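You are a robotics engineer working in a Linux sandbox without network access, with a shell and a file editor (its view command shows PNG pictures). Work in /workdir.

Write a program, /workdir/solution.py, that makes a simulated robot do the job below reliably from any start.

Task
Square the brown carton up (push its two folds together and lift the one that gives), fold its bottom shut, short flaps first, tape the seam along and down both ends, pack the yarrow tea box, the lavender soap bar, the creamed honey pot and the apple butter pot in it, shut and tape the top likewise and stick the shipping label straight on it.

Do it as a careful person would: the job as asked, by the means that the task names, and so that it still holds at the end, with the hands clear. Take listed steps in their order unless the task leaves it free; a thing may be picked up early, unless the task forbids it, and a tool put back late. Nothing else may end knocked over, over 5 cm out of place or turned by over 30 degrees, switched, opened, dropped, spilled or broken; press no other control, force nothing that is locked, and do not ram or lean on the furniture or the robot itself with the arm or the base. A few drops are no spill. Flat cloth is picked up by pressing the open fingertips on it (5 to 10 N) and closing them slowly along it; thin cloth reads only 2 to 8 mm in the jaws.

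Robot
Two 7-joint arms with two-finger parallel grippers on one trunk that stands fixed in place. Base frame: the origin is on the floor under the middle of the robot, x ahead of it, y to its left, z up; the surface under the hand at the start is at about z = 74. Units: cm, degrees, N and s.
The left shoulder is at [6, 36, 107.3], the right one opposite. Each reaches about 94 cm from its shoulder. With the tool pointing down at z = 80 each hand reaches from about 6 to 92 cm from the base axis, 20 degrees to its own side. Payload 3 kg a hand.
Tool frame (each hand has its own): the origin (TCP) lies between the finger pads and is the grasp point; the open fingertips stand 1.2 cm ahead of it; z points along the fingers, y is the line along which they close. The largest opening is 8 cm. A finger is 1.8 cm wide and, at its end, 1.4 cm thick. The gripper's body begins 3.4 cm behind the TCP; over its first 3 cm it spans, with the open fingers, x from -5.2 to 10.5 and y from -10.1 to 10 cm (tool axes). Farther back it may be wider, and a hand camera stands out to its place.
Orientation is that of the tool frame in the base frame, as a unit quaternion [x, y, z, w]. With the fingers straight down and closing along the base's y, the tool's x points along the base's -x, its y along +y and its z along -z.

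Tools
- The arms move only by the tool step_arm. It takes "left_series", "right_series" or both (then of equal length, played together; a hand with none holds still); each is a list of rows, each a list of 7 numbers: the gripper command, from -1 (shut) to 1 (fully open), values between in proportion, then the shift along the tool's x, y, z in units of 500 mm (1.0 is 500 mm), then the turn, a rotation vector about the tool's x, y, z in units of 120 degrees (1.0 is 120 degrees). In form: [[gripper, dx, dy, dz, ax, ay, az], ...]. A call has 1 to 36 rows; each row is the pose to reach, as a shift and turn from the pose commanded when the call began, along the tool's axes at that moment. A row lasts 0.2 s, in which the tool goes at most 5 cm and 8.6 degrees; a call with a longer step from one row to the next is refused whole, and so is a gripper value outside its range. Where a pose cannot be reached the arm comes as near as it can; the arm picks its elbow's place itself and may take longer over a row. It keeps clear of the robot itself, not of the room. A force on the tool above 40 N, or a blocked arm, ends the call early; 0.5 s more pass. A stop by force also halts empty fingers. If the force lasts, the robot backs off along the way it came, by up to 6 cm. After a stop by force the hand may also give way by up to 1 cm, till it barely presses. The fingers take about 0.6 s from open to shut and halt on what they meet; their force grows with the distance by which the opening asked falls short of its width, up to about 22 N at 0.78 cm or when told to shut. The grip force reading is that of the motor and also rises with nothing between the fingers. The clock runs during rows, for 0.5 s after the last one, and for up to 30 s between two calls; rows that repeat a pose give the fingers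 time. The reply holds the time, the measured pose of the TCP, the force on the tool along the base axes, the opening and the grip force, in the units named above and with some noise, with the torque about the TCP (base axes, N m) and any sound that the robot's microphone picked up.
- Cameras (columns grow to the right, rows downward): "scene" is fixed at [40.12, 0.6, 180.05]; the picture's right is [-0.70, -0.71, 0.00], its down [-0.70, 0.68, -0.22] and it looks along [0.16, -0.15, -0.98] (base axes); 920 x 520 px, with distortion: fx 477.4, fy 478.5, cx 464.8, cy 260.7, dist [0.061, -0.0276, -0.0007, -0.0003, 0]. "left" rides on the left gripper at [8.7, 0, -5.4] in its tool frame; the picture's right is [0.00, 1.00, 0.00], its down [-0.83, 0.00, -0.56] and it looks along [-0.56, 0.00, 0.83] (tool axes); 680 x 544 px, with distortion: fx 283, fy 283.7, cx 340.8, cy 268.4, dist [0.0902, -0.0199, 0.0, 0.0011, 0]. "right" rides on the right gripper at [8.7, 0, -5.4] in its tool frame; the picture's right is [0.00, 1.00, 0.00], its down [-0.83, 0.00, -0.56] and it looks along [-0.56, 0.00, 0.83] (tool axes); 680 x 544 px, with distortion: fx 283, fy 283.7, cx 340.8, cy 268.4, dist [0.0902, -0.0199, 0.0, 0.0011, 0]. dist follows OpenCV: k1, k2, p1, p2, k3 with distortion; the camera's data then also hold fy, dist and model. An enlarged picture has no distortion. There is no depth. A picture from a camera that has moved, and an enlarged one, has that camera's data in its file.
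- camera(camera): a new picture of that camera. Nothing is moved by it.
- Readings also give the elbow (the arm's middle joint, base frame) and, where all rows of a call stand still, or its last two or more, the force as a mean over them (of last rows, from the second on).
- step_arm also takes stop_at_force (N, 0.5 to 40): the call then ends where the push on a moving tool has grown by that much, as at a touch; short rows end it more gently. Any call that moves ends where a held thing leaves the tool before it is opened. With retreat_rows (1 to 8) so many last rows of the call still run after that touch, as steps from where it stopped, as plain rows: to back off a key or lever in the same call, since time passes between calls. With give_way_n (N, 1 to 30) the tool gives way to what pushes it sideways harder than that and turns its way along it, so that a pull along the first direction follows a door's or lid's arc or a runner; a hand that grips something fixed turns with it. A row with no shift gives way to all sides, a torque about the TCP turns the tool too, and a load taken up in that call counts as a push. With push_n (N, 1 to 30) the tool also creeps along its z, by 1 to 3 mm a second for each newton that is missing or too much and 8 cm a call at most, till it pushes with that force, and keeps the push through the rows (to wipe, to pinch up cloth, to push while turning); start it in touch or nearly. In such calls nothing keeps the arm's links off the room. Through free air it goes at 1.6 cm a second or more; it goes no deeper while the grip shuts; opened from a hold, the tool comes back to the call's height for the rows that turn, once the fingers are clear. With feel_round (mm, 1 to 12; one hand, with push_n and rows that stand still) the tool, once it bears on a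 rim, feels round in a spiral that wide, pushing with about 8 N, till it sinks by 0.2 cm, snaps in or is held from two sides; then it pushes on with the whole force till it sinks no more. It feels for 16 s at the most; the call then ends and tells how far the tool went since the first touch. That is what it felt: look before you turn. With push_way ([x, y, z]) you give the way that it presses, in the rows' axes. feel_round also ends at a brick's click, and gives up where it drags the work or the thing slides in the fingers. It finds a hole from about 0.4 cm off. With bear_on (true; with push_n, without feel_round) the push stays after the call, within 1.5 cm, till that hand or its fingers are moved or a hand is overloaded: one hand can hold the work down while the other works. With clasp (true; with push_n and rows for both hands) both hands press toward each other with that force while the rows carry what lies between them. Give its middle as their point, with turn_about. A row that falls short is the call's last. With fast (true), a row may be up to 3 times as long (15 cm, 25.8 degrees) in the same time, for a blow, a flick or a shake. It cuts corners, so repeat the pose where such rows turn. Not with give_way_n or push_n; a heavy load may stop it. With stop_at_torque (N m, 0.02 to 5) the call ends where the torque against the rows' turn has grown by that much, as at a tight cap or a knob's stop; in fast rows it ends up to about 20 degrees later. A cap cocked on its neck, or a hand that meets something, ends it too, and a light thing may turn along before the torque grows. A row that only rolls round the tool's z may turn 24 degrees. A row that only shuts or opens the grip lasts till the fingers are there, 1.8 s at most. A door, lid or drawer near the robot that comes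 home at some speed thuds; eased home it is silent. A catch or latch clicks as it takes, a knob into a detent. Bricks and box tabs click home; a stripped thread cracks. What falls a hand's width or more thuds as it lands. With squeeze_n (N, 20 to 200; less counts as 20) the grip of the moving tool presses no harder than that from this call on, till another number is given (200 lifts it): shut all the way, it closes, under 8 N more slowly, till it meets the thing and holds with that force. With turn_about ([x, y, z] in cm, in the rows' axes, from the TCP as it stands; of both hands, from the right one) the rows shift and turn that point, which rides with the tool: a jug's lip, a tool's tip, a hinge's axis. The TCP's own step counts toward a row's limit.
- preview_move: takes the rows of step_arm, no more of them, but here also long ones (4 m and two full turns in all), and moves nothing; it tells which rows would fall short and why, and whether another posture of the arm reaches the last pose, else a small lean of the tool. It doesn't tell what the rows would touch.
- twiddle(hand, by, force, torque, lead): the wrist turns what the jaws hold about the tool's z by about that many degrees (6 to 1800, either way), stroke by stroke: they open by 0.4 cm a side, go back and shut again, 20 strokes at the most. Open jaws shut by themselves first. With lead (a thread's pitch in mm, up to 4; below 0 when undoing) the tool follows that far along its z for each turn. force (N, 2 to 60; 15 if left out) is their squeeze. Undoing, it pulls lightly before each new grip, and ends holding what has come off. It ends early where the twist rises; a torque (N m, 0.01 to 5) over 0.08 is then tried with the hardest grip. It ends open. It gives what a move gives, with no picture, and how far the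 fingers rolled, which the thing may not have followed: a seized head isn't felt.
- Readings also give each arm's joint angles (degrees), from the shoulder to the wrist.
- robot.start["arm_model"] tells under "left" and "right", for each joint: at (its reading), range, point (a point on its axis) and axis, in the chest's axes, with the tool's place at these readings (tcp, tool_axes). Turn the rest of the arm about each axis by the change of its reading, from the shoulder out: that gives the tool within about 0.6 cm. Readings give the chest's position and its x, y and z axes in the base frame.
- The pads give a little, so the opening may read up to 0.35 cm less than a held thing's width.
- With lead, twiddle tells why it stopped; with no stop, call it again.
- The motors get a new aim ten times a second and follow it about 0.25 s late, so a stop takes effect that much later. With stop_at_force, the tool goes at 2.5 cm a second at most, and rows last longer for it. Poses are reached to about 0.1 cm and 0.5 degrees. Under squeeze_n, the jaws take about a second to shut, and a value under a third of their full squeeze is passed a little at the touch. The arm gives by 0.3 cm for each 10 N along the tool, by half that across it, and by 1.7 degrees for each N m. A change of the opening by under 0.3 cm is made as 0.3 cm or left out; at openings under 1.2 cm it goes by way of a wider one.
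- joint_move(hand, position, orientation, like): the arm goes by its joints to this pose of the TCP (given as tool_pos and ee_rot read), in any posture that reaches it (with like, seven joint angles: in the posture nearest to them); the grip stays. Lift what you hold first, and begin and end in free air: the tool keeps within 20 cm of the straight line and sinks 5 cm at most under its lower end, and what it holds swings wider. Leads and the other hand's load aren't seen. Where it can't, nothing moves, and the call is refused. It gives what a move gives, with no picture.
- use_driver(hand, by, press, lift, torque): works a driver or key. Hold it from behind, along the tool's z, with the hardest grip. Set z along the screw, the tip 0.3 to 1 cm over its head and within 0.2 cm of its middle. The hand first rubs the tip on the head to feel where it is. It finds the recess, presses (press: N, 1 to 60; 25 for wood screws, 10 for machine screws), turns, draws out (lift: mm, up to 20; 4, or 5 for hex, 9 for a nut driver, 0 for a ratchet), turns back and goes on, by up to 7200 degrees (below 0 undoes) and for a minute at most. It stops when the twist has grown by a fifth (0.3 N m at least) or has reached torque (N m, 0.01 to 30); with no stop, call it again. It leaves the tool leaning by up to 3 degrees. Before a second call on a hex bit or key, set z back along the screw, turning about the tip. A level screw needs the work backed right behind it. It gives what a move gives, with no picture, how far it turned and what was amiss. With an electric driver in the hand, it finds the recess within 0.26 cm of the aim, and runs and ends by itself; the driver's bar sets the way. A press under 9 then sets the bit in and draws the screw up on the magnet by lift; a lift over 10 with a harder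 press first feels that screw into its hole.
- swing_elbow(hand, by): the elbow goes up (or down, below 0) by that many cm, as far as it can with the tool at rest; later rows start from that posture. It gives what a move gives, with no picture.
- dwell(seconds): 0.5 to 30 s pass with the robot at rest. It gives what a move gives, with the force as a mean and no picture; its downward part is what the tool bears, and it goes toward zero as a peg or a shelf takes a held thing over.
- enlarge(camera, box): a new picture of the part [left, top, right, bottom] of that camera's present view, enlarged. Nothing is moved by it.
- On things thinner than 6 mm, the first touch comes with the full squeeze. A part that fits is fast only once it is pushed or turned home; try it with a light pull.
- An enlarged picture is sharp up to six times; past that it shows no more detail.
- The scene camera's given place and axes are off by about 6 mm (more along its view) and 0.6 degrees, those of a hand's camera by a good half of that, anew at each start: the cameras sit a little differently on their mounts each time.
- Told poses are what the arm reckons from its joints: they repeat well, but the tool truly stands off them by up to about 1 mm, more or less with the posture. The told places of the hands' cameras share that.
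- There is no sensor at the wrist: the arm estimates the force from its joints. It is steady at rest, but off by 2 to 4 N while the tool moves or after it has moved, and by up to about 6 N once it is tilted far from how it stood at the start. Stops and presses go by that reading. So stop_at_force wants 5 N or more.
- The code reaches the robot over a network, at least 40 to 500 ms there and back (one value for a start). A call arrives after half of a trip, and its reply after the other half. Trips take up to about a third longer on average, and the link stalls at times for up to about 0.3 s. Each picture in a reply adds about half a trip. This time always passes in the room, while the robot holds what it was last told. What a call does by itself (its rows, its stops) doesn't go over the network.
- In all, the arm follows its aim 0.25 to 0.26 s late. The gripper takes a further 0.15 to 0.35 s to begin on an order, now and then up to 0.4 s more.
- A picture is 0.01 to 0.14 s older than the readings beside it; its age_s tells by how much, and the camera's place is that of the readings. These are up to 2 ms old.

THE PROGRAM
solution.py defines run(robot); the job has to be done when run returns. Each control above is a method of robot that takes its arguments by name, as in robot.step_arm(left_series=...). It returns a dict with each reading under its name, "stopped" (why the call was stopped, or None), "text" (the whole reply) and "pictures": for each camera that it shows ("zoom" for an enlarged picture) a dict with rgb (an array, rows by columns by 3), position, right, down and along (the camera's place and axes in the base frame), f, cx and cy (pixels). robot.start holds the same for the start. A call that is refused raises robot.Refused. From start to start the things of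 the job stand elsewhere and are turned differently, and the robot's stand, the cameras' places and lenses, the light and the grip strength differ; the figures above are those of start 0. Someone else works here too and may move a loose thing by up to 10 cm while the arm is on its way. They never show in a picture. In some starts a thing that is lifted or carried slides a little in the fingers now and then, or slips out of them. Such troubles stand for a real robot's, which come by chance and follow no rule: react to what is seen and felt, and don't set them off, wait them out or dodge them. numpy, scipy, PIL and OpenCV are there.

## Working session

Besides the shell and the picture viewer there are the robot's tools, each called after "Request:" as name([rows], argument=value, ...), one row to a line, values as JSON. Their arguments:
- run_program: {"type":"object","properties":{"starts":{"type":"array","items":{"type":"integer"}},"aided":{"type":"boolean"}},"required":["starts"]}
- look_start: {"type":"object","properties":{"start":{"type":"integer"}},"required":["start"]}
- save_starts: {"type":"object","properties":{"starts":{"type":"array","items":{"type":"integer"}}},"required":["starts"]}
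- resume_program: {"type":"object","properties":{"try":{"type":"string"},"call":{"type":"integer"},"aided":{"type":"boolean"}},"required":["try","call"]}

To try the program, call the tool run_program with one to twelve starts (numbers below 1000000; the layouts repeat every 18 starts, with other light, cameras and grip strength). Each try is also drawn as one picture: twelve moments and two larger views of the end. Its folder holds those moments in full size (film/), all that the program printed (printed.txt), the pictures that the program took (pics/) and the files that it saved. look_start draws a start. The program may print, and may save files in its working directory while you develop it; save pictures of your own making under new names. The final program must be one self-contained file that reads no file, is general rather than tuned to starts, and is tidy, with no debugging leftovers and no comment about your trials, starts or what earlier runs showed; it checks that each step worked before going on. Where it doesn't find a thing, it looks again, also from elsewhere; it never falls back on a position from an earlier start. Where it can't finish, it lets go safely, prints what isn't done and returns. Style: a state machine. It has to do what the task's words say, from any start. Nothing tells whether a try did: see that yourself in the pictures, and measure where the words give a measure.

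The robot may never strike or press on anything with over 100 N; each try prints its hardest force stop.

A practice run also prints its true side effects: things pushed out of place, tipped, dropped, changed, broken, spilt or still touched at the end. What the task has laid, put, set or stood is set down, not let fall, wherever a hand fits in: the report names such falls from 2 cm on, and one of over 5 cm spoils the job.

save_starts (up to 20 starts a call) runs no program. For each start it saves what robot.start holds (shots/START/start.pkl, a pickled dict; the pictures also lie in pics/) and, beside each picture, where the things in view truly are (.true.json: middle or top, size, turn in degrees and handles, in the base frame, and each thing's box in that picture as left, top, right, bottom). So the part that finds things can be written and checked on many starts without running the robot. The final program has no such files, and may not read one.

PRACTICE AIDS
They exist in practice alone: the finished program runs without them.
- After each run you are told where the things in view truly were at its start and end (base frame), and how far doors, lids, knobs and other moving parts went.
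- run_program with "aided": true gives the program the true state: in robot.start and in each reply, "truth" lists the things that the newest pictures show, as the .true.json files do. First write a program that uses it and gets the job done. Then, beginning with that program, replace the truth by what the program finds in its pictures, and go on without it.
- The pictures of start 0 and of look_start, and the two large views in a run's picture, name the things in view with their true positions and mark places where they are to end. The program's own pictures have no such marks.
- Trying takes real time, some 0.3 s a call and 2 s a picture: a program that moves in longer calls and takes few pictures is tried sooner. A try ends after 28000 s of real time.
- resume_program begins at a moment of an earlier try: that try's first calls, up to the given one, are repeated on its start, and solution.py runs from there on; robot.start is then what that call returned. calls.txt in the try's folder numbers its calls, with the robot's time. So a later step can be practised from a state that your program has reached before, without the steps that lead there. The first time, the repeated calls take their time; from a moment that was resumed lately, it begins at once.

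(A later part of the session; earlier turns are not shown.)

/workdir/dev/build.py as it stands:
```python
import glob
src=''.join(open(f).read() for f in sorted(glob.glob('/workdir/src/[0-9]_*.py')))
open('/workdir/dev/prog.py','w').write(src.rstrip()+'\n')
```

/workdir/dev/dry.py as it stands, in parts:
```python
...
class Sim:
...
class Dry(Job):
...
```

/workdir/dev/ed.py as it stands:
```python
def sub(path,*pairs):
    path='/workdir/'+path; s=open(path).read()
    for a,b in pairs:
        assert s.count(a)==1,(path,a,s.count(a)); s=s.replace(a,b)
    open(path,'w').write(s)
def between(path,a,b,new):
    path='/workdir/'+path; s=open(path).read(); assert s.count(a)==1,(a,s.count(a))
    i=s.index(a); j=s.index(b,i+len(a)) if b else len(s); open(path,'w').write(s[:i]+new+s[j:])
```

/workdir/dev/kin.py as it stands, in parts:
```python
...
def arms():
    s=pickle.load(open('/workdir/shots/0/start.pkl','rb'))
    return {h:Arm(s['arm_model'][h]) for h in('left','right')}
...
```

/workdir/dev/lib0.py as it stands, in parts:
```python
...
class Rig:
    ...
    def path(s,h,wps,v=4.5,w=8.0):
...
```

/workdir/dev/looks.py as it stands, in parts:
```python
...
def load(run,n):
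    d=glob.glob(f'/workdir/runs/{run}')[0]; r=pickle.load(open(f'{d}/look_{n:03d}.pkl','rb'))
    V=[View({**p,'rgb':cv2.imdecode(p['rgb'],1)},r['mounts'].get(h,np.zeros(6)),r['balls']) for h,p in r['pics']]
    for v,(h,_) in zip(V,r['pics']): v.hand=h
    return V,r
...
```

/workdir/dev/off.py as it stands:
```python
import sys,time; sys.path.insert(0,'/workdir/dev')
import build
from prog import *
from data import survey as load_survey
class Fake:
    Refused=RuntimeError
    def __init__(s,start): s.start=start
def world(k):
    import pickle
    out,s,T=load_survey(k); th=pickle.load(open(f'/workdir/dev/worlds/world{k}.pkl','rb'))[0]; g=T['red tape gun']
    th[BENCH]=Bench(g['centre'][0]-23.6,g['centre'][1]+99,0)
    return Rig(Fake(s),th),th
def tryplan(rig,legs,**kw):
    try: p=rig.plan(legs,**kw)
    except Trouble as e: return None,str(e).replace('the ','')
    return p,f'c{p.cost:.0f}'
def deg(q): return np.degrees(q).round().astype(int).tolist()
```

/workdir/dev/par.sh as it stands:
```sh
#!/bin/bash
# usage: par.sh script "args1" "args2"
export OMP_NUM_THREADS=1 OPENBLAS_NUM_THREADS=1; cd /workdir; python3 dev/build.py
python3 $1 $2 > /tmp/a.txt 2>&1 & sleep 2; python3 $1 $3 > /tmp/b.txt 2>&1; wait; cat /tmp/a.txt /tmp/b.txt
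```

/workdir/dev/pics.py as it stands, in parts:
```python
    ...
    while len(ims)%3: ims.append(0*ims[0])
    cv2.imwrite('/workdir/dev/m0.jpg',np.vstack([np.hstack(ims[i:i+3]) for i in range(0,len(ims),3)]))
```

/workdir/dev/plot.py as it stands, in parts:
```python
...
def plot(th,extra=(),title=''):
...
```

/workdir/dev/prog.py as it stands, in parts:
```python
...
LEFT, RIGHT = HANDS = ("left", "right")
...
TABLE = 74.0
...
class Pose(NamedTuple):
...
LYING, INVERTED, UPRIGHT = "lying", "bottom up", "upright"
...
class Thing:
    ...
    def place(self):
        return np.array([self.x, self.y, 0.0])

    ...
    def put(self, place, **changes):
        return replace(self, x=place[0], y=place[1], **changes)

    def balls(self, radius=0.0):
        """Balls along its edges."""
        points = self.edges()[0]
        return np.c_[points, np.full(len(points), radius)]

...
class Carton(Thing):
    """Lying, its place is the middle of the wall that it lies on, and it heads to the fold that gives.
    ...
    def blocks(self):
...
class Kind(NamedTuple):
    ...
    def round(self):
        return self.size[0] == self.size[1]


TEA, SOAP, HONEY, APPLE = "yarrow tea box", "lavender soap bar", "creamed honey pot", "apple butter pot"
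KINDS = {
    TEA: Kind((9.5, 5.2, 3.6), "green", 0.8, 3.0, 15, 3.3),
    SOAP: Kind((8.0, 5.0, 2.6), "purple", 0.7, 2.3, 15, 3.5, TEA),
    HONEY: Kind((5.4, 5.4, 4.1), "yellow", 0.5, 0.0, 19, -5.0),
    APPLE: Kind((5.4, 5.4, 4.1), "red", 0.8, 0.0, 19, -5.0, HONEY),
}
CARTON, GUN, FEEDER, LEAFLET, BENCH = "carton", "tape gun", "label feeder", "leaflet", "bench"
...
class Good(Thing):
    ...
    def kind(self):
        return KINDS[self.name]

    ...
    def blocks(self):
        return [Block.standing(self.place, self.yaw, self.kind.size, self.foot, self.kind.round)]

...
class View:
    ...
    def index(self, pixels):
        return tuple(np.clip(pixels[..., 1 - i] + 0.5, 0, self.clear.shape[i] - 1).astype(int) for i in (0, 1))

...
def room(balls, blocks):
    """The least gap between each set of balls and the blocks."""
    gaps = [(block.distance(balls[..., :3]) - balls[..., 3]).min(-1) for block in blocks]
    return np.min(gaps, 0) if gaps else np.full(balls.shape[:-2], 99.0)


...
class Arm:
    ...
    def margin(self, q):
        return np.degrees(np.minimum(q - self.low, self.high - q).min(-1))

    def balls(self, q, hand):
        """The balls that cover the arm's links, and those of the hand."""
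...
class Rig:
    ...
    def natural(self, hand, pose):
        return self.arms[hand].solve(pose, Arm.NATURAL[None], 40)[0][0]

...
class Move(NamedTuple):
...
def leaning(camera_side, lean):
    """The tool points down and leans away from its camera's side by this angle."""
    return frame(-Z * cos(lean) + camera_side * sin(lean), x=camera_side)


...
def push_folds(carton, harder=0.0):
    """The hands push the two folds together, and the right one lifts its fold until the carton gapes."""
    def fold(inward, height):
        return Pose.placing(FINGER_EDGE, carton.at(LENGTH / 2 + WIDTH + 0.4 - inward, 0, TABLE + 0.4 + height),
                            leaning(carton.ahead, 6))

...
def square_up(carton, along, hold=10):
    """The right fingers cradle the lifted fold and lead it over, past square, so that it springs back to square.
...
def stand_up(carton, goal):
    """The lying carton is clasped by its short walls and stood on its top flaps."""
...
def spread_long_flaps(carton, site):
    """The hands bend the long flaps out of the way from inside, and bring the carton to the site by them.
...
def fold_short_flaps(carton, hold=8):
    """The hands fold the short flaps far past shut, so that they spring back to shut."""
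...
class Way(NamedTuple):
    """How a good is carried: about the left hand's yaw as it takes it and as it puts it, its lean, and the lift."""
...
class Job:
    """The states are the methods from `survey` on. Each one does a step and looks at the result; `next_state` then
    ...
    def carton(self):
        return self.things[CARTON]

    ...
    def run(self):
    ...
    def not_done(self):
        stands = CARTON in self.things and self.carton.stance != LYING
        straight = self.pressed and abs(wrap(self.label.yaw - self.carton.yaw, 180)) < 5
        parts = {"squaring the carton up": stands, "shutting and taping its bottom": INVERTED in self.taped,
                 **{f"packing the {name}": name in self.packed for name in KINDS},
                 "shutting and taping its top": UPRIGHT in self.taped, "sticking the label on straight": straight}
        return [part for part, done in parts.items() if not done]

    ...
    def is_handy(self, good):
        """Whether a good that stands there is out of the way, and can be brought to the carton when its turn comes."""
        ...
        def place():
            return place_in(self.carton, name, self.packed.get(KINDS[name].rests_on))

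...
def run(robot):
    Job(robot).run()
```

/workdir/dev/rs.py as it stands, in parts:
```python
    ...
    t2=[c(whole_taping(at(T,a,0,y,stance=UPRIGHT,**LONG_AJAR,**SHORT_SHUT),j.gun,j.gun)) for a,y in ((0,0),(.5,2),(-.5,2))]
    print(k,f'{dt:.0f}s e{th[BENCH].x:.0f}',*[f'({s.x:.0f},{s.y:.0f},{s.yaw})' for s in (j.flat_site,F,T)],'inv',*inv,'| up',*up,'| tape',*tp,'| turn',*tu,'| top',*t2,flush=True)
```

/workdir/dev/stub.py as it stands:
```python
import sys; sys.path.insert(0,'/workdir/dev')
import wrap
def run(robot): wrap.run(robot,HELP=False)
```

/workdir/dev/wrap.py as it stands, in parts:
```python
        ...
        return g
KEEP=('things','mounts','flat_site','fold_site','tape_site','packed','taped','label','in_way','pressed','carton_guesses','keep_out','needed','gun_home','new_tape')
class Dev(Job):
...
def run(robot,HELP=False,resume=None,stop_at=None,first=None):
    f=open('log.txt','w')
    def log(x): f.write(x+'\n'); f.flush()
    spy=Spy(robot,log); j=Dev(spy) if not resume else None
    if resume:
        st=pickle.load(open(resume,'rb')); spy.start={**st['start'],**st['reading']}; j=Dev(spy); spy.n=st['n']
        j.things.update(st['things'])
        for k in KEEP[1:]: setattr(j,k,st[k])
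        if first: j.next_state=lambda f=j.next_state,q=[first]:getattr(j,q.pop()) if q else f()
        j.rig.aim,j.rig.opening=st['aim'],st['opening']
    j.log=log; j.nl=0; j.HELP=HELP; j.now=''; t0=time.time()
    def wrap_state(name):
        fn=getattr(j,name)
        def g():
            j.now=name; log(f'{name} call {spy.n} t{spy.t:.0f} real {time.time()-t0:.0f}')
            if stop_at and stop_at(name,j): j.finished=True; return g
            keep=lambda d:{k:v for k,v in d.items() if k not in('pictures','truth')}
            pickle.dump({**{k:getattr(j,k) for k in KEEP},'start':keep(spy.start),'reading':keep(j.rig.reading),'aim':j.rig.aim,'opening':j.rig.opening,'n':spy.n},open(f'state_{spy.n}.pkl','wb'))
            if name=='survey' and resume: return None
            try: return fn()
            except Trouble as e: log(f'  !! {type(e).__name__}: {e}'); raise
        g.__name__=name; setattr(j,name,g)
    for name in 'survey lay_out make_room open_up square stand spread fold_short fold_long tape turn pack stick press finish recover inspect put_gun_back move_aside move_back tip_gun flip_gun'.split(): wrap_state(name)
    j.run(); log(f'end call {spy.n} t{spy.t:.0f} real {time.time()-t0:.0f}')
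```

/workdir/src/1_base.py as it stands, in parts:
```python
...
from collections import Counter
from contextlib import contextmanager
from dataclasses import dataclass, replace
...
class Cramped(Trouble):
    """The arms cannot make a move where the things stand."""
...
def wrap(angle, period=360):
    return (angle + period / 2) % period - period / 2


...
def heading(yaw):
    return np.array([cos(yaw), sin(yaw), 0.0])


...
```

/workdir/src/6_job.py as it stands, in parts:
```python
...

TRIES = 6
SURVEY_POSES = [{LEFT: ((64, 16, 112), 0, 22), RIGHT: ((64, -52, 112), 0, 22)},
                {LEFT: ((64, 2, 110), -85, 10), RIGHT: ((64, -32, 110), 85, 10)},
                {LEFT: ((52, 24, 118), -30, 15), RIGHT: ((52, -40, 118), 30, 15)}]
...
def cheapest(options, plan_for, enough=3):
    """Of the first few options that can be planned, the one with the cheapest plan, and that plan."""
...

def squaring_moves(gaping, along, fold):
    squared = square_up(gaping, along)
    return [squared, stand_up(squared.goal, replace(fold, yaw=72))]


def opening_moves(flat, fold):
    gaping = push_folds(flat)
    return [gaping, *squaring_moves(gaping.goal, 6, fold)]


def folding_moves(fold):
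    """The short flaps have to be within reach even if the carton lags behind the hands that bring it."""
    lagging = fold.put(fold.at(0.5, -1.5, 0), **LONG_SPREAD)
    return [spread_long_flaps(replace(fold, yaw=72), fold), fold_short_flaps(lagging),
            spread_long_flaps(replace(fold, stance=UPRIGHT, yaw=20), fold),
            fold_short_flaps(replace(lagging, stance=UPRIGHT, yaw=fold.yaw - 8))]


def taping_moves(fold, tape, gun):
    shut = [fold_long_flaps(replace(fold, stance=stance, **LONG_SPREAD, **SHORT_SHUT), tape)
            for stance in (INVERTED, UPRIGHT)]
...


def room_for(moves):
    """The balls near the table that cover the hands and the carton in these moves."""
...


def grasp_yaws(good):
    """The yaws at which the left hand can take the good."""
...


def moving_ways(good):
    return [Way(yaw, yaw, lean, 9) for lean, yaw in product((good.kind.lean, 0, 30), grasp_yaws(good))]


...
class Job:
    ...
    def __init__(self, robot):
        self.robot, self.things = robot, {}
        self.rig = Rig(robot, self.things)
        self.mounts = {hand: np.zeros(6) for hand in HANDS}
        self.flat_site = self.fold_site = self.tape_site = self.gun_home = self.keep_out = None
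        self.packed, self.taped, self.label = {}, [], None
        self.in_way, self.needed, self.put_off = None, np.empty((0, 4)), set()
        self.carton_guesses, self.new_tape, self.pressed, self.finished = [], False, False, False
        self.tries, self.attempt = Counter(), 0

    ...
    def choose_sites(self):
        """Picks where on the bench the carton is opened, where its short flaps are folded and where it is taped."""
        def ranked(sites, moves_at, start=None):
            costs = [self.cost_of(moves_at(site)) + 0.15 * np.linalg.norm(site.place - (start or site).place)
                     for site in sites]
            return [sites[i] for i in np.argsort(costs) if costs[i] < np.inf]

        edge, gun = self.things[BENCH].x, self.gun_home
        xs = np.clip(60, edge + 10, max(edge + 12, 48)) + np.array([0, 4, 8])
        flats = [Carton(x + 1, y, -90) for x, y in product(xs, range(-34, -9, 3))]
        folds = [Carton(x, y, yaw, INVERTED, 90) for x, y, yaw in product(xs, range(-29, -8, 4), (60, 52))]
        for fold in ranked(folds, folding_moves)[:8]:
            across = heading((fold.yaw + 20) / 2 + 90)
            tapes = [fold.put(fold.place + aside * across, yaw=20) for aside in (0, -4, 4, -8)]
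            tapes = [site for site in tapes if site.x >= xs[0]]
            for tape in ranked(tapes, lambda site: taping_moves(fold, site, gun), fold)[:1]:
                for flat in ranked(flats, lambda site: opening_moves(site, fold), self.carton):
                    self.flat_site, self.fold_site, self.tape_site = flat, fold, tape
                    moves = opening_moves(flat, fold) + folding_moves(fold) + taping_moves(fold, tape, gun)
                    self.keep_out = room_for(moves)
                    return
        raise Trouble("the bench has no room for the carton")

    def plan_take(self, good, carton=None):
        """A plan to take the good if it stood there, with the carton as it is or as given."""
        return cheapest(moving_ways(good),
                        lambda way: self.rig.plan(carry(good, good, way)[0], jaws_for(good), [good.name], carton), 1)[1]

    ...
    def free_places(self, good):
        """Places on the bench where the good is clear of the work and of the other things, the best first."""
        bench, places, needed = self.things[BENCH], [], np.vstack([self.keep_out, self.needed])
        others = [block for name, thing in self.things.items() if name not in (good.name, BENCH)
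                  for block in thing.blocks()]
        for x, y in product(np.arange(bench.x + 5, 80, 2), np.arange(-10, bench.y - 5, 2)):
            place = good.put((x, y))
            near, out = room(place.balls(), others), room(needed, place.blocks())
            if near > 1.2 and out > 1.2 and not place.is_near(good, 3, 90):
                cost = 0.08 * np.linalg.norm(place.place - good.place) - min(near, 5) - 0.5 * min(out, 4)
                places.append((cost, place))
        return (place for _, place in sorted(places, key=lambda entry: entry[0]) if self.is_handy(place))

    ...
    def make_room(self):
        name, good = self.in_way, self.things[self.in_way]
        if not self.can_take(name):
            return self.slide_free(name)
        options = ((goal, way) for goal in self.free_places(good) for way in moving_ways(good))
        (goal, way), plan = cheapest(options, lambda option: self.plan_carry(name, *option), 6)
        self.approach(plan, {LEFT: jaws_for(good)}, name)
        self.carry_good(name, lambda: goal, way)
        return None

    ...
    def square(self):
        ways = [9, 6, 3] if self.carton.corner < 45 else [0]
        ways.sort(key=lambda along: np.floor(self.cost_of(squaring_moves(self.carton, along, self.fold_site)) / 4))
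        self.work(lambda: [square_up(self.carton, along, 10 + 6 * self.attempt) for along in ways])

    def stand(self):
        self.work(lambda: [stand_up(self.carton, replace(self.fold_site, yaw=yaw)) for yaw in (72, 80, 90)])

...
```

```bash
cd /workdir/dev; python3 - <<'EOF'
from ed import *
sub('src/1_base.py',("from contextlib import contextmanager","from contextlib import contextmanager, suppress"))
sub('src/6_job.py',
('''TRIES = 6
''','''TRIES = 6
STAND_YAWS = (72, 78, 84, 90)
'''),
('''def squaring_moves(gaping, along, fold):
    squared = square_up(gaping, along)
    return [squared, stand_up(squared.goal, replace(fold, yaw=72))]


def opening_moves(flat, fold):
    gaping = push_folds(flat)
    return [gaping, *squaring_moves(gaping.goal, 6, fold)]
''','''def squaring_moves(gaping, along, stand):
    squared = square_up(gaping, along)
    return [squared, stand_up(squared.goal, stand)]


def opening_moves(flat, stand):
    gaping = push_folds(flat)
    return [gaping, *squaring_moves(gaping.goal, 6, stand)]


def standing_moves(stand, fold):
    return [stand_up(Carton(stand.x, stand.y - 3, -90, corner=92), stand), spread_long_flaps(stand, fold)]
'''),
('''    return [spread_long_flaps(replace(fold, yaw=72), fold), fold_short_flaps(lagging),
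            spread_long_flaps(replace(fold, stance=UPRIGHT, yaw=20), fold),
''','''    return [fold_short_flaps(lagging), spread_long_flaps(replace(fold, stance=UPRIGHT, yaw=20), fold),
'''),
('''        self.flat_site = self.fold_site = self.tape_site = self.gun_home = self.keep_out = None
''','''        self.flat_site = self.stand_site = self.fold_site = self.tape_site = self.gun_home = self.keep_out = None
'''),
('''        """Picks where on the bench the carton is opened, where its short flaps are folded and where it is taped."""
''','''        """Picks where on the bench the carton is opened, is stood up, has its short flaps folded and is taped."""
'''),
('''            return [sites[i] for i in np.argsort(costs) if costs[i] < np.inf]
''','''            if min(costs) == np.inf:
                raise Cramped("the bench has no room for the carton")
            return [sites[i] for i in np.argsort(costs) if costs[i] < np.inf]
'''),
('''        for fold in ranked(folds, folding_moves)[:8]:
            across = heading((fold.yaw + 20) / 2 + 90)
            tapes = [fold.put(fold.place + aside * across, yaw=20) for aside in (0, -4, 4, -8)]
            tapes = [site for site in tapes if site.x >= xs[0]]
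            for tape in ranked(tapes, lambda site: taping_moves(fold, site, gun), fold)[:1]:
                for flat in ranked(flats, lambda site: opening_moves(site, fold), self.carton):
                    self.flat_site, self.fold_site, self.tape_site = flat, fold, tape
                    moves = opening_moves(flat, fold) + folding_moves(fold) + taping_moves(fold, tape, gun)
                    self.keep_out = room_for(moves)
                    return
''','''        for fold in ranked(folds, folding_moves):
            stands, across = [replace(fold, yaw=yaw) for yaw in STAND_YAWS], heading((fold.yaw + 20) / 2 + 90)
            tapes = [fold.put(fold.place + aside * across, yaw=20) for aside in (0, -4, 4, -8)]
            tapes = [site for site in tapes if site.x >= xs[0]]
            with suppress(Cramped):
                stand = ranked(stands, lambda site: standing_moves(site, fold))[0]
                tape = ranked(tapes, lambda site: taping_moves(fold, site, gun), fold)[0]
                flat = ranked(flats, lambda site: opening_moves(site, stand), self.carton)[0]
                self.flat_site, self.stand_site, self.fold_site, self.tape_site = flat, stand, fold, tape
                self.keep_out = room_for([*opening_moves(flat, stand), spread_long_flaps(stand, fold),
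                                          *folding_moves(fold), *taping_moves(fold, tape, gun)])
                return
'''),
("squaring_moves(self.carton, along, self.fold_site)) / 4))","squaring_moves(self.carton, along, self.stand_site)) / 4))"),
("for yaw in (72, 80, 90)])","for yaw in STAND_YAWS])"),
)
sub('dev/wrap.py',("'flat_site',","'flat_site','stand_site',"),("setattr(j,k,st[k])","setattr(j,k,st.get(k) if k!='stand_site' else st.get(k,replace(st['fold_site'],yaw=72)))"))
sub('dev/rs.py',("(j.flat_site,F,T)","(j.flat_site,j.stand_site,F,T)"))
EOF
cd /workdir; timeout 560 dev/par.sh dev/rs.py "3 0 1 2 4 5 6 7 8" "9 10 11 12 13 14 15 16 17"
```

```text
3 32s e37 (58,-19,-90) (49,-25,84) (49,-25,60) (51,-28,20) inv 4 3 3 4 | up 7 6 6 7 | tape 15 16 17 14 | turn 11 12 11 | top 12 11 11
0 34s e37 (54,-22,-90) (53,-21,90) (53,-21,60) (55,-24,20) inv 3 3 3 4 | up 4 3 4 4 | tape 10 12 10 10 | turn 7 7 7 | top 12 11 10
1 30s e37 (54,-16,-90) (53,-21,72) (53,-21,60) (55,-24,20) inv 3 3 3 4 | up 4 3 4 4 | tape 10 13 10 10 | turn 7 7 7 | top 12 11 11
2 34s e37 (58,-22,-90) (53,-21,84) (53,-21,60) (55,-24,20) inv 3 3 3 4 | up 4 3 4 3 | tape 11 12 10 10 | turn 7 7 7 | top 11 10 10
4 23s e37 (54,-10,-90) (53,-9,72) (53,-9,60) (55,-12,20) inv 3 3 3 3 | up 4 3 4 3 | tape 17 !righ 13 14 | turn 6 6 6 | top 19 16 17
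5 18s e52 (71,-13,-90) (62,-9,72) (62,-9,60) (62,-9,20) inv 3 3 3 3 | up 3 3 3 3 | tape 11 14 !righ !righ | turn 6 6 6 | top 10 10 10
6 20s e47 (60,-19,-90) (59,-17,84) (59,-17,60) (61,-20,20) inv 3 4 4 3 | up 3 4 4 3 | tape 9 10 17 14 | turn 6 6 6 | top 10 10 10
7 23s e42 (63,-13,-90) (54,-21,72) (54,-21,60) (56,-24,20) inv 3 3 3 4 | up 3 3 3 3 | tape 10 12 10 10 | turn 7 6 6 | top 11 10 11
8 31s e37 (58,-25,-90) (49,-25,72) (49,-25,60) (51,-28,20) inv 4 3 3 4 | up 7 6 6 7 | tape 17 15 15 12 | turn 11 12 12 | top 12 11 11
9 29s e42 (63,-22,-90) (54,-21,78) (54,-21,60) (56,-24,20) inv 3 3 3 4 | up 3 3 3 3 | tape 10 11 10 10 | turn 7 6 6 | top 11 10 11
10 27s e37 (54,-10,-90) (53,-21,72) (53,-21,60) (53,-21,20) inv 3 3 3 4 | up 4 3 4 4 | tape 15 18 13 13 | turn 7 7 7 | top 15 13 14
11 27s e42 (59,-10,-90) (54,-13,72) (54,-13,60) (59,-19,20) inv 3 3 3 3 | up 4 3 4 3 | tape 10 13 10 10 | turn 6 6 6 | top 11 10 11
12 33s e37 (58,-22,-90) (53,-21,84) (53,-21,60) (55,-24,20) inv 3 3 3 4 | up 4 3 4 4 | tape 12 12 10 10 | turn 7 7 7 | top 11 10 10
13 30s e37 (58,-16,-90) (53,-21,72) (53,-21,60) (55,-24,20) inv 3 3 3 4 | up 4 3 4 3 | tape 10 13 10 10 | turn 7 7 7 | top 12 11 10
14 28s e42 (59,-25,-90) (54,-21,84) (54,-21,60) (56,-24,20) inv 3 3 3 4 | up 3 3 3 3 | tape 11 11 10 10 | turn 6 6 6 | top 10 10 10
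15 18s e52 (63,-19,-90) (62,-13,84) (62,-13,60) (62,-13,20) inv 3 7 6 3 | up 4 7 6 3 | tape 11 13 !righ !righ | turn 6 6 6 | top 10 9 10
16 22s e42 (55,-16,-90) (54,-21,72) (54,-21,60) (56,-24,20) inv 3 3 3 4 | up 3 3 3 3 | tape 10 12 10 10 | turn 7 6 6 | top 11 10 11
17 31s e32 (49,-22,-90) (52,-21,72) (52,-21,60) (55,-24,20) inv 3 3 3 4 | up 4 4 4 4 | tape 11 13 11 11 | turn 7 7 7 | top 12 10 11
```

```bash
cd /workdir; (dev/par.sh dev/dry.py "3 0 1 2 4 5 6 7 8" "9 10 11 12 13 14 15 16 17" > /tmp/dry_all.txt 2>&1 &) ; sleep 570; cat /tmp/a.txt /tmp/b.txt
```

```text
3 49s calls 247 looks 47 T793 [(58, -19, -90), (49, -25, 60), (51, -28, 20)] OK make_room c1 yarr
0 51s calls 247 looks 47 T793 [(54, -22, -90), (53, -21, 60), (55, -24, 20)] OK make_room c1 appl
1 44s calls 244 looks 47 T784 [(54, -16, -90), (53, -21, 60), (55, -24, 20)] OK make_room c1 yarr
2 51s calls 259 looks 50 T820 [(58, -22, -90), (53, -21, 60), (55, -24, 20)] OK make_room c1 yarr,make_room c4 lave
4 36s calls 230 looks 42 T754 [(50, -10, -90), (53, -17, 60), (53, -17, 20)] OK tape c20
5 32s calls 235 looks 45 T758 [(71, -13, -90), (62, -9, 60), (62, -9, 20)] OK make_room c1 yarr
6 35s calls 240 looks 45 T772 [(60, -19, -90), (59, -17, 60), (61, -20, 20)] OK make_room c1 yarr
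7 39s calls 247 looks 47 T793 [(63, -16, -90), (54, -21, 60), (56, -24, 20)] OK make_room c1 yarr
8 49s calls 246 looks 45 T789 [(58, -25, -90), (49, -25, 60), (51, -28, 20)] OK make_room c1 yarr
9 45s calls 249 looks 47 T799 [(63, -22, -90), (54, -21, 60), (56, -24, 20)] OK make_room c1 lave
10 42s calls 239 looks 44 T780 [(54, -10, -90), (53, -21, 60), (53, -21, 20)] OK 
11 42s calls 247 looks 45 T791 [(59, -10, -90), (58, -9, 60), (63, -15, 20)] OK make_room c1 lave
12 49s calls 256 looks 48 T809 [(58, -22, -90), (53, -21, 60), (55, -24, 20)] OK make_room c2 yarr,make_room c1 appl
13 48s calls 250 looks 49 T801 [(58, -16, -90), (53, -21, 60), (55, -24, 20)] OK make_room SLIDE yarr c1,make_room c1 lave
14 48s calls 262 looks 52 T829 [(59, -25, -90), (54, -21, 60), (56, -24, 20)] OK make_room SLIDE lave c1,make_room c3 lave,make_room c1 appl
15 65s calls 128 looks 20 T368 [(67, -19, -90), (62, -13, 60), (62, -13, 20)] FAIL make_room SLIDE yarr c2,make_room c2 yarr,make_room SLIDE lave !creamed honey pot is in way,make_room c1 crea,make_room SLIDE lave !carton is in way,move_aside c11,make_room SLIDE lave c5,make_room !there is no place for move,recover,make_room !there is no place for move,recover,make_room !there is no place for move,recover,make_room !there is no place for move,recover,spread !lavender soap bar is
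16 36s calls 238 looks 44 T778 [(59, -16, -90), (54, -21, 60), (56, -24, 20)] OK 
17 47s calls 242 looks 44 T789 [(49, -22, -90), (52, -21, 60), (55, -24, 20)] OK 
```

```bash
cd /workdir; cat > dev/dbg15.py <<'EOF'
import sys; sys.argv=[sys.argv[0]]; sys.path.insert(0,'/workdir/dev')
exec(open('/workdir/dev/dry.py').read())
k=15
rig,th=world(k); sim=Sim(rig.robot.start); sim.held=0; prog.survey=lambda v,m:dict(th); t0=time.time()
for n,t in th.items(): print(n,t.place.round(1)[:2],round(t.yaw))
class D(Dry):
    def make_room(s):
        print('   make_room',s.in_way,{n[:4]:(round(t.x),round(t.y),round(t.yaw)) for n,t in s.things.items() if n in KINDS or n==CARTON},flush=True)
        try: return Dry.make_room(s)
        except Trouble as e:
            print('   !!',e)
            if 'no place' in str(e): pickle.dump({k:getattr(s,k) for k in ('things','flat_site','stand_site','fold_site','tape_site','keep_out','needed','in_way','gun_home')},open('/tmp/s15.pkl','wb')); sys.exit()
            raise
j=D(sim); j.log=['']; j.looks=0; j.run()
EOF
OMP_NUM_THREADS=1 python3 dev/dbg15.py; sed -n 1,40p dev/plot.py
```

```text
leaflet [ 94.  -32.4] -12
tape gun [ 75.6 -69.5] 10
label feeder [84.4 13.4] 14
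yarrow tea box [78.6 -0.3] 59
lavender soap bar [89.5 -5.1] 95
apple butter pot [63.7 22. ] 0
creamed honey pot [68.8  6.1] 0
carton [ 64.7 -17.6] -88
bench [51.8 29.4] 0
   make_room yarrow tea box {'cart': (65, -18, -88), 'yarr': (79, 0, 59), 'lave': (89, -5, 95), 'crea': (69, 6, 0), 'appl': (64, 22, 0)}
   make_room yarrow tea box {'cart': (65, -18, -88), 'yarr': (75, 0, 59), 'lave': (89, -5, 95), 'crea': (69, 6, 0), 'appl': (64, 22, 0)}
   make_room lavender soap bar {'cart': (65, -18, -88), 'yarr': (59, 14, 59), 'lave': (89, -5, 95), 'crea': (69, 6, 0), 'appl': (64, 22, 0)}
   !! the creamed honey pot is in the way
   make_room creamed honey pot {'cart': (65, -18, -88), 'yarr': (59, 14, 59), 'lave': (89, -5, 95), 'crea': (69, 6, 0), 'appl': (64, 22, 0)}
   make_room lavender soap bar {'cart': (65, -18, -88), 'yarr': (59, 14, 59), 'lave': (89, -5, 95), 'crea': (75, 24, 0), 'appl': (64, 22, 0)}
   !! the carton is in the way
   make_room lavender soap bar {'cart': (65, -26, -90), 'yarr': (59, 14, 59), 'lave': (89, -5, 95), 'crea': (75, 24, 0), 'appl': (64, 22, 0)}
   make_room lavender soap bar {'cart': (65, -26, -90), 'yarr': (59, 14, 59), 'lave': (77, -2, 95), 'crea': (75, 24, 0), 'appl': (64, 22, 0)}
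   !! there is no place for the move
from off import *
def plot(th,extra=(),title=''):
    S=4; im=np.full((340,500,3),255,np.uint8); px=lambda P:np.c_[(42-P[:,1])*S,(108-P[:,0])*S].astype(np.int32)
    b=th[BENCH]; cv2.polylines(im,[px(np.array([[b.x,b.y],[b.x,b.y-140],[b.x+55,b.y-140],[b.x+55,b.y]]))],True,(0,0,200))
    for h in(36,-36): cv2.circle(im,tuple(px(np.array([[6,h]]))[0].tolist()),85*S,(200,200,200))
    col={TEA:(0,160,0),SOAP:(200,0,160),HONEY:(0,200,230),APPLE:(0,0,255),CARTON:(60,110,170)}
    for n,t in list(th.items())+[('x',e) for e in extra]:
        if n==BENCH: continue
        for bl in t.blocks(): cv2.polylines(im,[cv2.convexHull(px(bl.edges()[0]))],True,col.get(n,(255,120,0) if n=='x' else (80,80,80)),1)
    cv2.putText(im,title+f' x0={b.x:.0f} yl={b.y:.0f}',(5,335),0,.6,(0,0,0),1); return im
if __name__=='__main__':
    ims=[plot(world(k)[1],title=str(k)) for k in map(int,sys.argv[1:])]
    while len(ims)%3: ims.append(ims[0]*0)
    cv2.imwrite('m0.jpg',np.vstack([np.hstack(ims[i:i+3]) for i in range(0,len(ims),3)]))
```

```bash
cd /workdir; cat > dev/dbg15b.py <<'EOF'
import sys; sys.path.insert(0,'/workdir/dev')
from plot import *
import pickle
rig,th=world(15); j=Job(rig.robot); st=pickle.load(open('/tmp/s15.pkl','rb')); j.things.update(st.pop('things'))
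for k,v in st.items(): setattr(j,k,v)
im=plot(j.things,[j.fold_site]); S=4
ov=im.copy()
for b in j.keep_out:
    h=b[2]-b[3]
    if h<TABLE+2.6+1.2:
        r=np.sqrt(max((b[3]+1.2)**2-max(b[2]-TABLE-2.6,0)**2,0))
        cv2.circle(ov,(int((42-b[1])*S),int((108-b[0])*S)),int(r*S),(255,200,200),-1)
im=cv2.addWeighted(im,.6,ov,.4,0)
good=j.things[SOAP]; bench=j.things[BENCH]
others=[b for n,t in j.things.items() if n not in (SOAP,BENCH) for b in t.blocks()]
for yaw in (95,5):
  for x,y in product(np.arange(bench.x+5,80,2),np.arange(-10,bench.y-5,2)):
    p=good.put((x,y),yaw=yaw); near,out=room(p.balls(),others),room(np.vstack([j.keep_out,j.needed]),p.blocks()); out2=room(j.keep_out,p.blocks())
    if near>1.2 and out2>1.2: print(yaw,round(x),round(y),round(float(near),1),round(float(out),1),round(float(out2),1),j.is_handy(p))
cv2.imwrite('dev/m0.jpg',cv2.resize(im,None,fx=1.6,fy=1.6))
print(len(j.needed))
EOF
OMP_NUM_THREADS=1 python3 dev/dbg15b.py
```

```text
95 71 16 1.5 1.5 1.5 False
95 73 6 6.4 -1.3 1.7 False
95 73 8 6.1 -1.3 1.7 False
95 73 10 5.7 -1.3 1.8 False
95 73 12 5.1 -0.7 1.9 False
95 73 14 3.1 0.3 2.0 False
95 75 4 5.2 -1.2 2.0 False
95 75 6 4.7 -1.3 2.9 False
95 75 8 4.2 -1.3 3.0 False
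95 75 10 3.7 -1.2 3.1 False
95 75 12 3.3 -1.3 3.2 False
95 75 14 2.8 0.1 3.2 False
95 75 16 1.3 2.1 3.2 False
95 77 2 3.7 -1.3 2.0 False
95 77 4 3.2 -1.3 3.6 True
95 77 6 2.7 -1.3 4.1 False
95 77 8 2.3 -1.3 3.5 False
95 77 10 1.8 -1.3 3.3 False
95 77 12 1.3 -1.3 3.3 False
95 79 0 3.1 -1.3 2.2 False
95 79 2 1.7 -1.3 2.9 False
95 79 4 1.3 -1.3 4.0 False
5 69 14 1.2 1.3 1.3 True
5 69 16 1.2 2.3 2.3 True
5 71 14 3.2 1.3 1.3 True
5 71 16 2.2 2.2 2.2 True
5 73 10 4.4 -1.3 1.2 True
5 73 12 4.0 -0.2 1.3 True
5 73 14 3.5 1.4 1.4 True
5 73 16 2.6 2.3 2.3 True
5 75 4 3.9 -1.3 1.7 False
5 75 6 3.4 -1.3 2.1 True
5 75 8 3.0 -1.3 2.0 True
5 75 10 2.5 -1.3 2.1 True
5 75 12 2.0 -0.4 2.2 True
5 75 14 1.5 1.6 2.4 True
5 77 2 2.8 -1.3 1.9 False
5 77 4 2.0 -1.3 3.1 False
5 77 6 1.5 -1.3 3.5 False
5 79 0 3.9 -1.3 1.9 False
5 79 2 1.9 -1.3 3.4 False
1792
```

View /workdir/dev/m0.jpg

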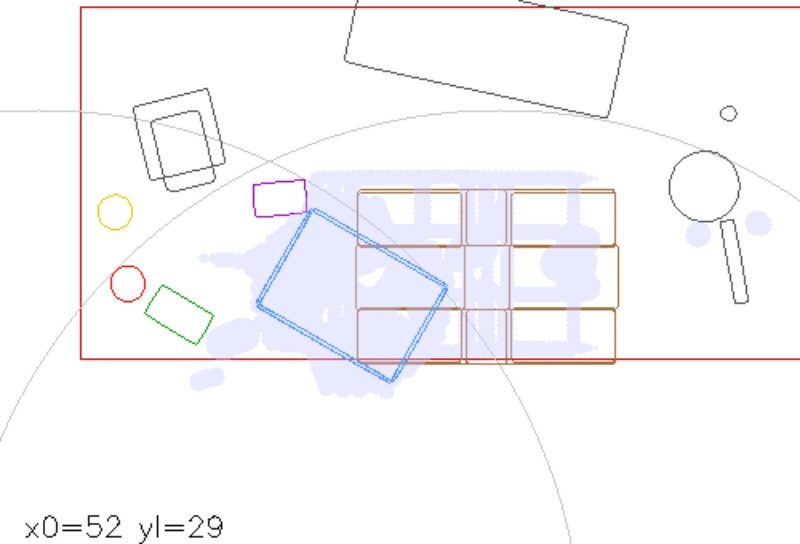

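```bash
cd /workdir/dev; python3 - <<'EOF'
from ed import *
sub('src/6_job.py',
('''def moving_ways(good):
    return [Way(yaw, yaw, lean, 9) for lean, yaw in product((good.kind.lean, 0, 30), grasp_yaws(good))]
''','''def moving_ways(good, goal):
    return [Way(yaw, yaw + goal.yaw - good.yaw, lean, 9)
            for lean, yaw in product((good.kind.lean, 0, 30), grasp_yaws(good))]
'''),
("cheapest(moving_ways(good),\n","cheapest(moving_ways(good, good),\n"),
("for way in moving_ways(good))","for way in moving_ways(good, goal))"),
('''        for x, y in product(np.arange(bench.x + 5, 80, 2), np.arange(-10, bench.y - 5, 2)):
            place = good.put((x, y))
''','''        turns = (0,) if good.kind.round else (0, -45, 45, -90, 90)
        for x, y, by in product(np.arange(bench.x + 5, 80, 2), np.arange(-10, bench.y - 5, 2), turns):
            place = good.put((x, y), yaw=good.yaw + by)
'''),
('''                cost = 0.08 * np.linalg.norm(place.place - good.place) - min(near, 5) - 0.5 * min(out, 4)
                places.append((cost, place))
''','''                effort = 0.08 * np.linalg.norm(place.place - good.place) + 0.03 * abs(by)
                places.append((effort - min(near, 5) - 0.5 * min(out, 4), place))
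'''),
)
EOF
cd /workdir; V=1 timeout 500 dev/par.sh dev/dry.py "15" "14 13" | cut -c1-250 | grep -v -- '-> \(lay_out\|open_up\|square\|stand\|spread\|fold_short\|fold_long\|tape\|turn\|stick\|pack\|inspect\|press\|finish\)$'
```

```text
23  -> make_room
24 make_room SLIDE yarr c2 -> make_room
30 make_room c2 yarr -> make_room
41 make_room SLIDE lave !creamed honey pot is in way => make_room
43 make_room c1 crea -> make_room
55 make_room SLIDE lave !creamed honey pot is in way => make_room
57 make_room c0 crea -> make_room
68 make_room SLIDE lave !carton is in way => move_aside
69 move_aside c10 -> make_room
78 make_room SLIDE lave c5 -> make_room
15 99s calls 292 looks 62 T903 [(67, -19, -90), (62, -13, 60), (62, -13, 20)] OK make_room SLIDE yarr c2,make_room c2 yarr,make_room SLIDE lave !creamed honey pot is in way,make_room c1 crea,make_room SLIDE lave !creamed honey pot is in way,make_room
34  -> make_room
38 make_room SLIDE lave c1 -> make_room
46 make_room c3 lave -> make_room
14 65s calls 262 looks 52 T829 [(59, -25, -90), (54, -21, 60), (56, -24, 20)] OK make_room SLIDE lave c1,make_room c3 lave,make_room c1 appl
32  -> make_room
33 make_room SLIDE yarr c1 -> make_room
13 57s calls 250 looks 49 T801 [(58, -16, -90), (53, -21, 60), (55, -24, 20)] OK make_room SLIDE yarr c1,make_room c1 lave
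```

```bash
cd /workdir; cat > dev/chk.py <<'EOF'
import sys; A=sys.argv[1]; sys.argv=[sys.argv[0]]; sys.path.insert(0,'/workdir/dev')
exec(open('/workdir/dev/dry.py').read())
if A=='gun':
  for k in range(18):
    rig,th=world(k); g=th[GUN]; out=[]
    b=max(g.x-60,0)
    for place, yaw in (((-4, -8, 110), 0), ((0, 8, 110), -60)):
        pose = Pose(g.place + place - b * X, leaning(-heading(yaw), 20 - b))
        q=rig.natural(RIGHT,pose); a=rig.arms[RIGHT]; out.append((round(float(np.linalg.norm(a.pose(q).p-pose.p)),1),int(a.margin(q)),int(np.degrees(q[3]))))
    print(k,g.place.round()[:2],out)
else:
  for k,place in ((3,(45.8,-6.2)),(3,(43,-9)),(0,(47,-4)),(6,(54,1)),(1,(58,-2))):
    rig,th=world(k); sim=Sim(rig.robot.start); sim.held=0; prog.survey=lambda v,m:dict(th); t0=time.time()
    class D(Dry):
        done=False
        def pack(s):
            if len(s.packed)==2 and not s.done:
                s.done=True; s.things[CARTON]=replace(s.carton,yaw=52); s.things[HONEY]=s.things[HONEY].put(place); s.log.append('MOVED'); print(s.carton.place.round(1),place)
            return Dry.pack(s)
    j=D(sim); j.log=['']; j.looks=0; j.run(); print(k,'OK' if not j.not_done() else 'FAIL',','.join(j.log[j.log.index('MOVED'):])[:500],flush=True)
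EOF
timeout 560 dev/par.sh dev/chk.py gun flap
```

```text
0 [ 60. -70.] [(0.0, 30, 70), (0.0, 46, 86)]
1 [ 60. -60.] [(0.0, 48, 88), (0.0, 58, 98)]
2 [ 61. -69.] [(0.0, 31, 71), (0.0, 47, 87)]
3 [ 60. -64.] [(0.0, 41, 81), (0.0, 53, 93)]
4 [ 60. -59.] [(0.0, 48, 88), (0.0, 58, 98)]
5 [ 75. -65.] [(0.0, 55, 95), (0.0, 65, 105)]
6 [ 70. -70.] [(0.0, 42, 82), (0.0, 56, 96)]
7 [ 65. -59.] [(0.0, 53, 93), (0.0, 62, 102)]
8 [ 60. -69.] [(0.0, 31, 71), (0.0, 47, 87)]
9 [ 65. -65.] [(0.0, 45, 85), (0.0, 57, 97)]
10 [ 60. -55.] [(0.0, 54, 94), (0.0, 62, 102)]
11 [ 66. -55.] [(0.0, 59, 99), (0.0, 66, 106)]
12 [ 61. -69.] [(0.0, 31, 71), (0.0, 47, 87)]
13 [ 61. -59.] [(0.0, 48, 88), (0.0, 58, 98)]
14 [ 66. -70.] [(0.0, 37, 77), (0.0, 52, 92)]
15 [ 76. -70.] [(0.0, 47, 87), (0.0, 60, 100)]
16 [ 65. -60.] [(0.0, 53, 93), (0.0, 62, 102)]
17 [ 56. -64.] [(0.0, 51, 91), (0.0, 62, 102)]
[ 48.8 -25.    0. ] (45.8, -6.2)
Traceback (most recent call last):
  File "/workdir/dev/chk.py", line 20, in <module>
    j=D(sim); j.log=['']; j.looks=0; j.run(); print(k,'OK' if not j.not_done() else 'FAIL',','.join(j.log[j.log.index('MOVED'):])[:500],flush=True)
                                                                                                          ~~~~~~~~~~~^^^^^^^^^
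ValueError: 'MOVED' is not in list
```

```bash
cd /workdir; python3 - <<'EOF'
s=open('dev/chk.py').read()
s=s.replace("','.join(j.log[j.log.index('MOVED'):])[:500]","','.join(j.log).split('MOVED')[1][:420]")
s=s.replace("for k,place in ((3,(45.8,-6.2)),(3,(43,-9)),(0,(47,-4)),(6,(54,1)),(1,(58,-2))):","for k,place in {'a':((3,(42,-6.2)),(3,(43,-9)),(0,(47,-4))),'b':((6,(54,1)),(1,(58,-2)),(5,(57,8)))}[A]:")
open('dev/chk.py','w').write(s)
EOF
timeout 560 dev/par.sh dev/chk.py a b
```

```text
[ 48.8 -25.    0. ] (42, -6.2)
3 OK  !creamed honey pot is in way,make_room SLIDE crea !carton is in way,move_aside c2 c1 crea,move_back c10,pack c8 crea,pack c7 appl,shor c7,long c13,tape c13,inspect,stick c1,press,finish
[ 48.8 -25.    0. ] (43, -9)
3 OK  !creamed honey pot is in way,make_room SLIDE crea !carton is in way,move_aside c2 c1 crea,move_back c1,pack c8 crea,pack c7 appl,shor c7,long c13,tape c13,inspect,stick c1,press,finish
[ 52.8 -21.    0. ] (47, -4)
0 OK  !creamed honey pot is in way,make_room SLIDE crea !carton is in way,move_aside c2 c1 crea,move_back c1,pack c7 crea,pack c6 appl,shor c4,long c13,tape c13,inspect,stick c1,press,finish
[ 58.8 -17.    0. ] (54, 1)
6 OK  !creamed honey pot is in way,make_room SLIDE crea !carton is in way,move_aside c2 c1 crea,move_back c1,pack c7 crea,pack c2 appl,shor c3,long c13,tape c11,inspect,stick c2,press,finish
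[ 52.8 -21.    0. ] (58, -2)
1 OK  !creamed honey pot is in way,make_room SLIDE crea !carton is in way,move_aside c2 c1 crea,pack c7 crea,pack c6 appl,shor c3,long c13,tape c12,inspect,stick c2,press,finish
[61.8 -9.   0. ] (57, 8)
5 OK  !creamed honey pot is in way,make_room SLIDE crea !carton is in way,move_aside c2 c1 crea,move_back c1,pack c7 crea,pack c5 appl,shor c3,long c13,tape c10,inspect,stick c2,press,finish
```

```bash
cd /workdir; python3 dev/build.py; cp dev/stub.py solution.py; rm -rf /tmp/src_v2a; cp -r src /tmp/src_v2a
```

```text
(no output)
```

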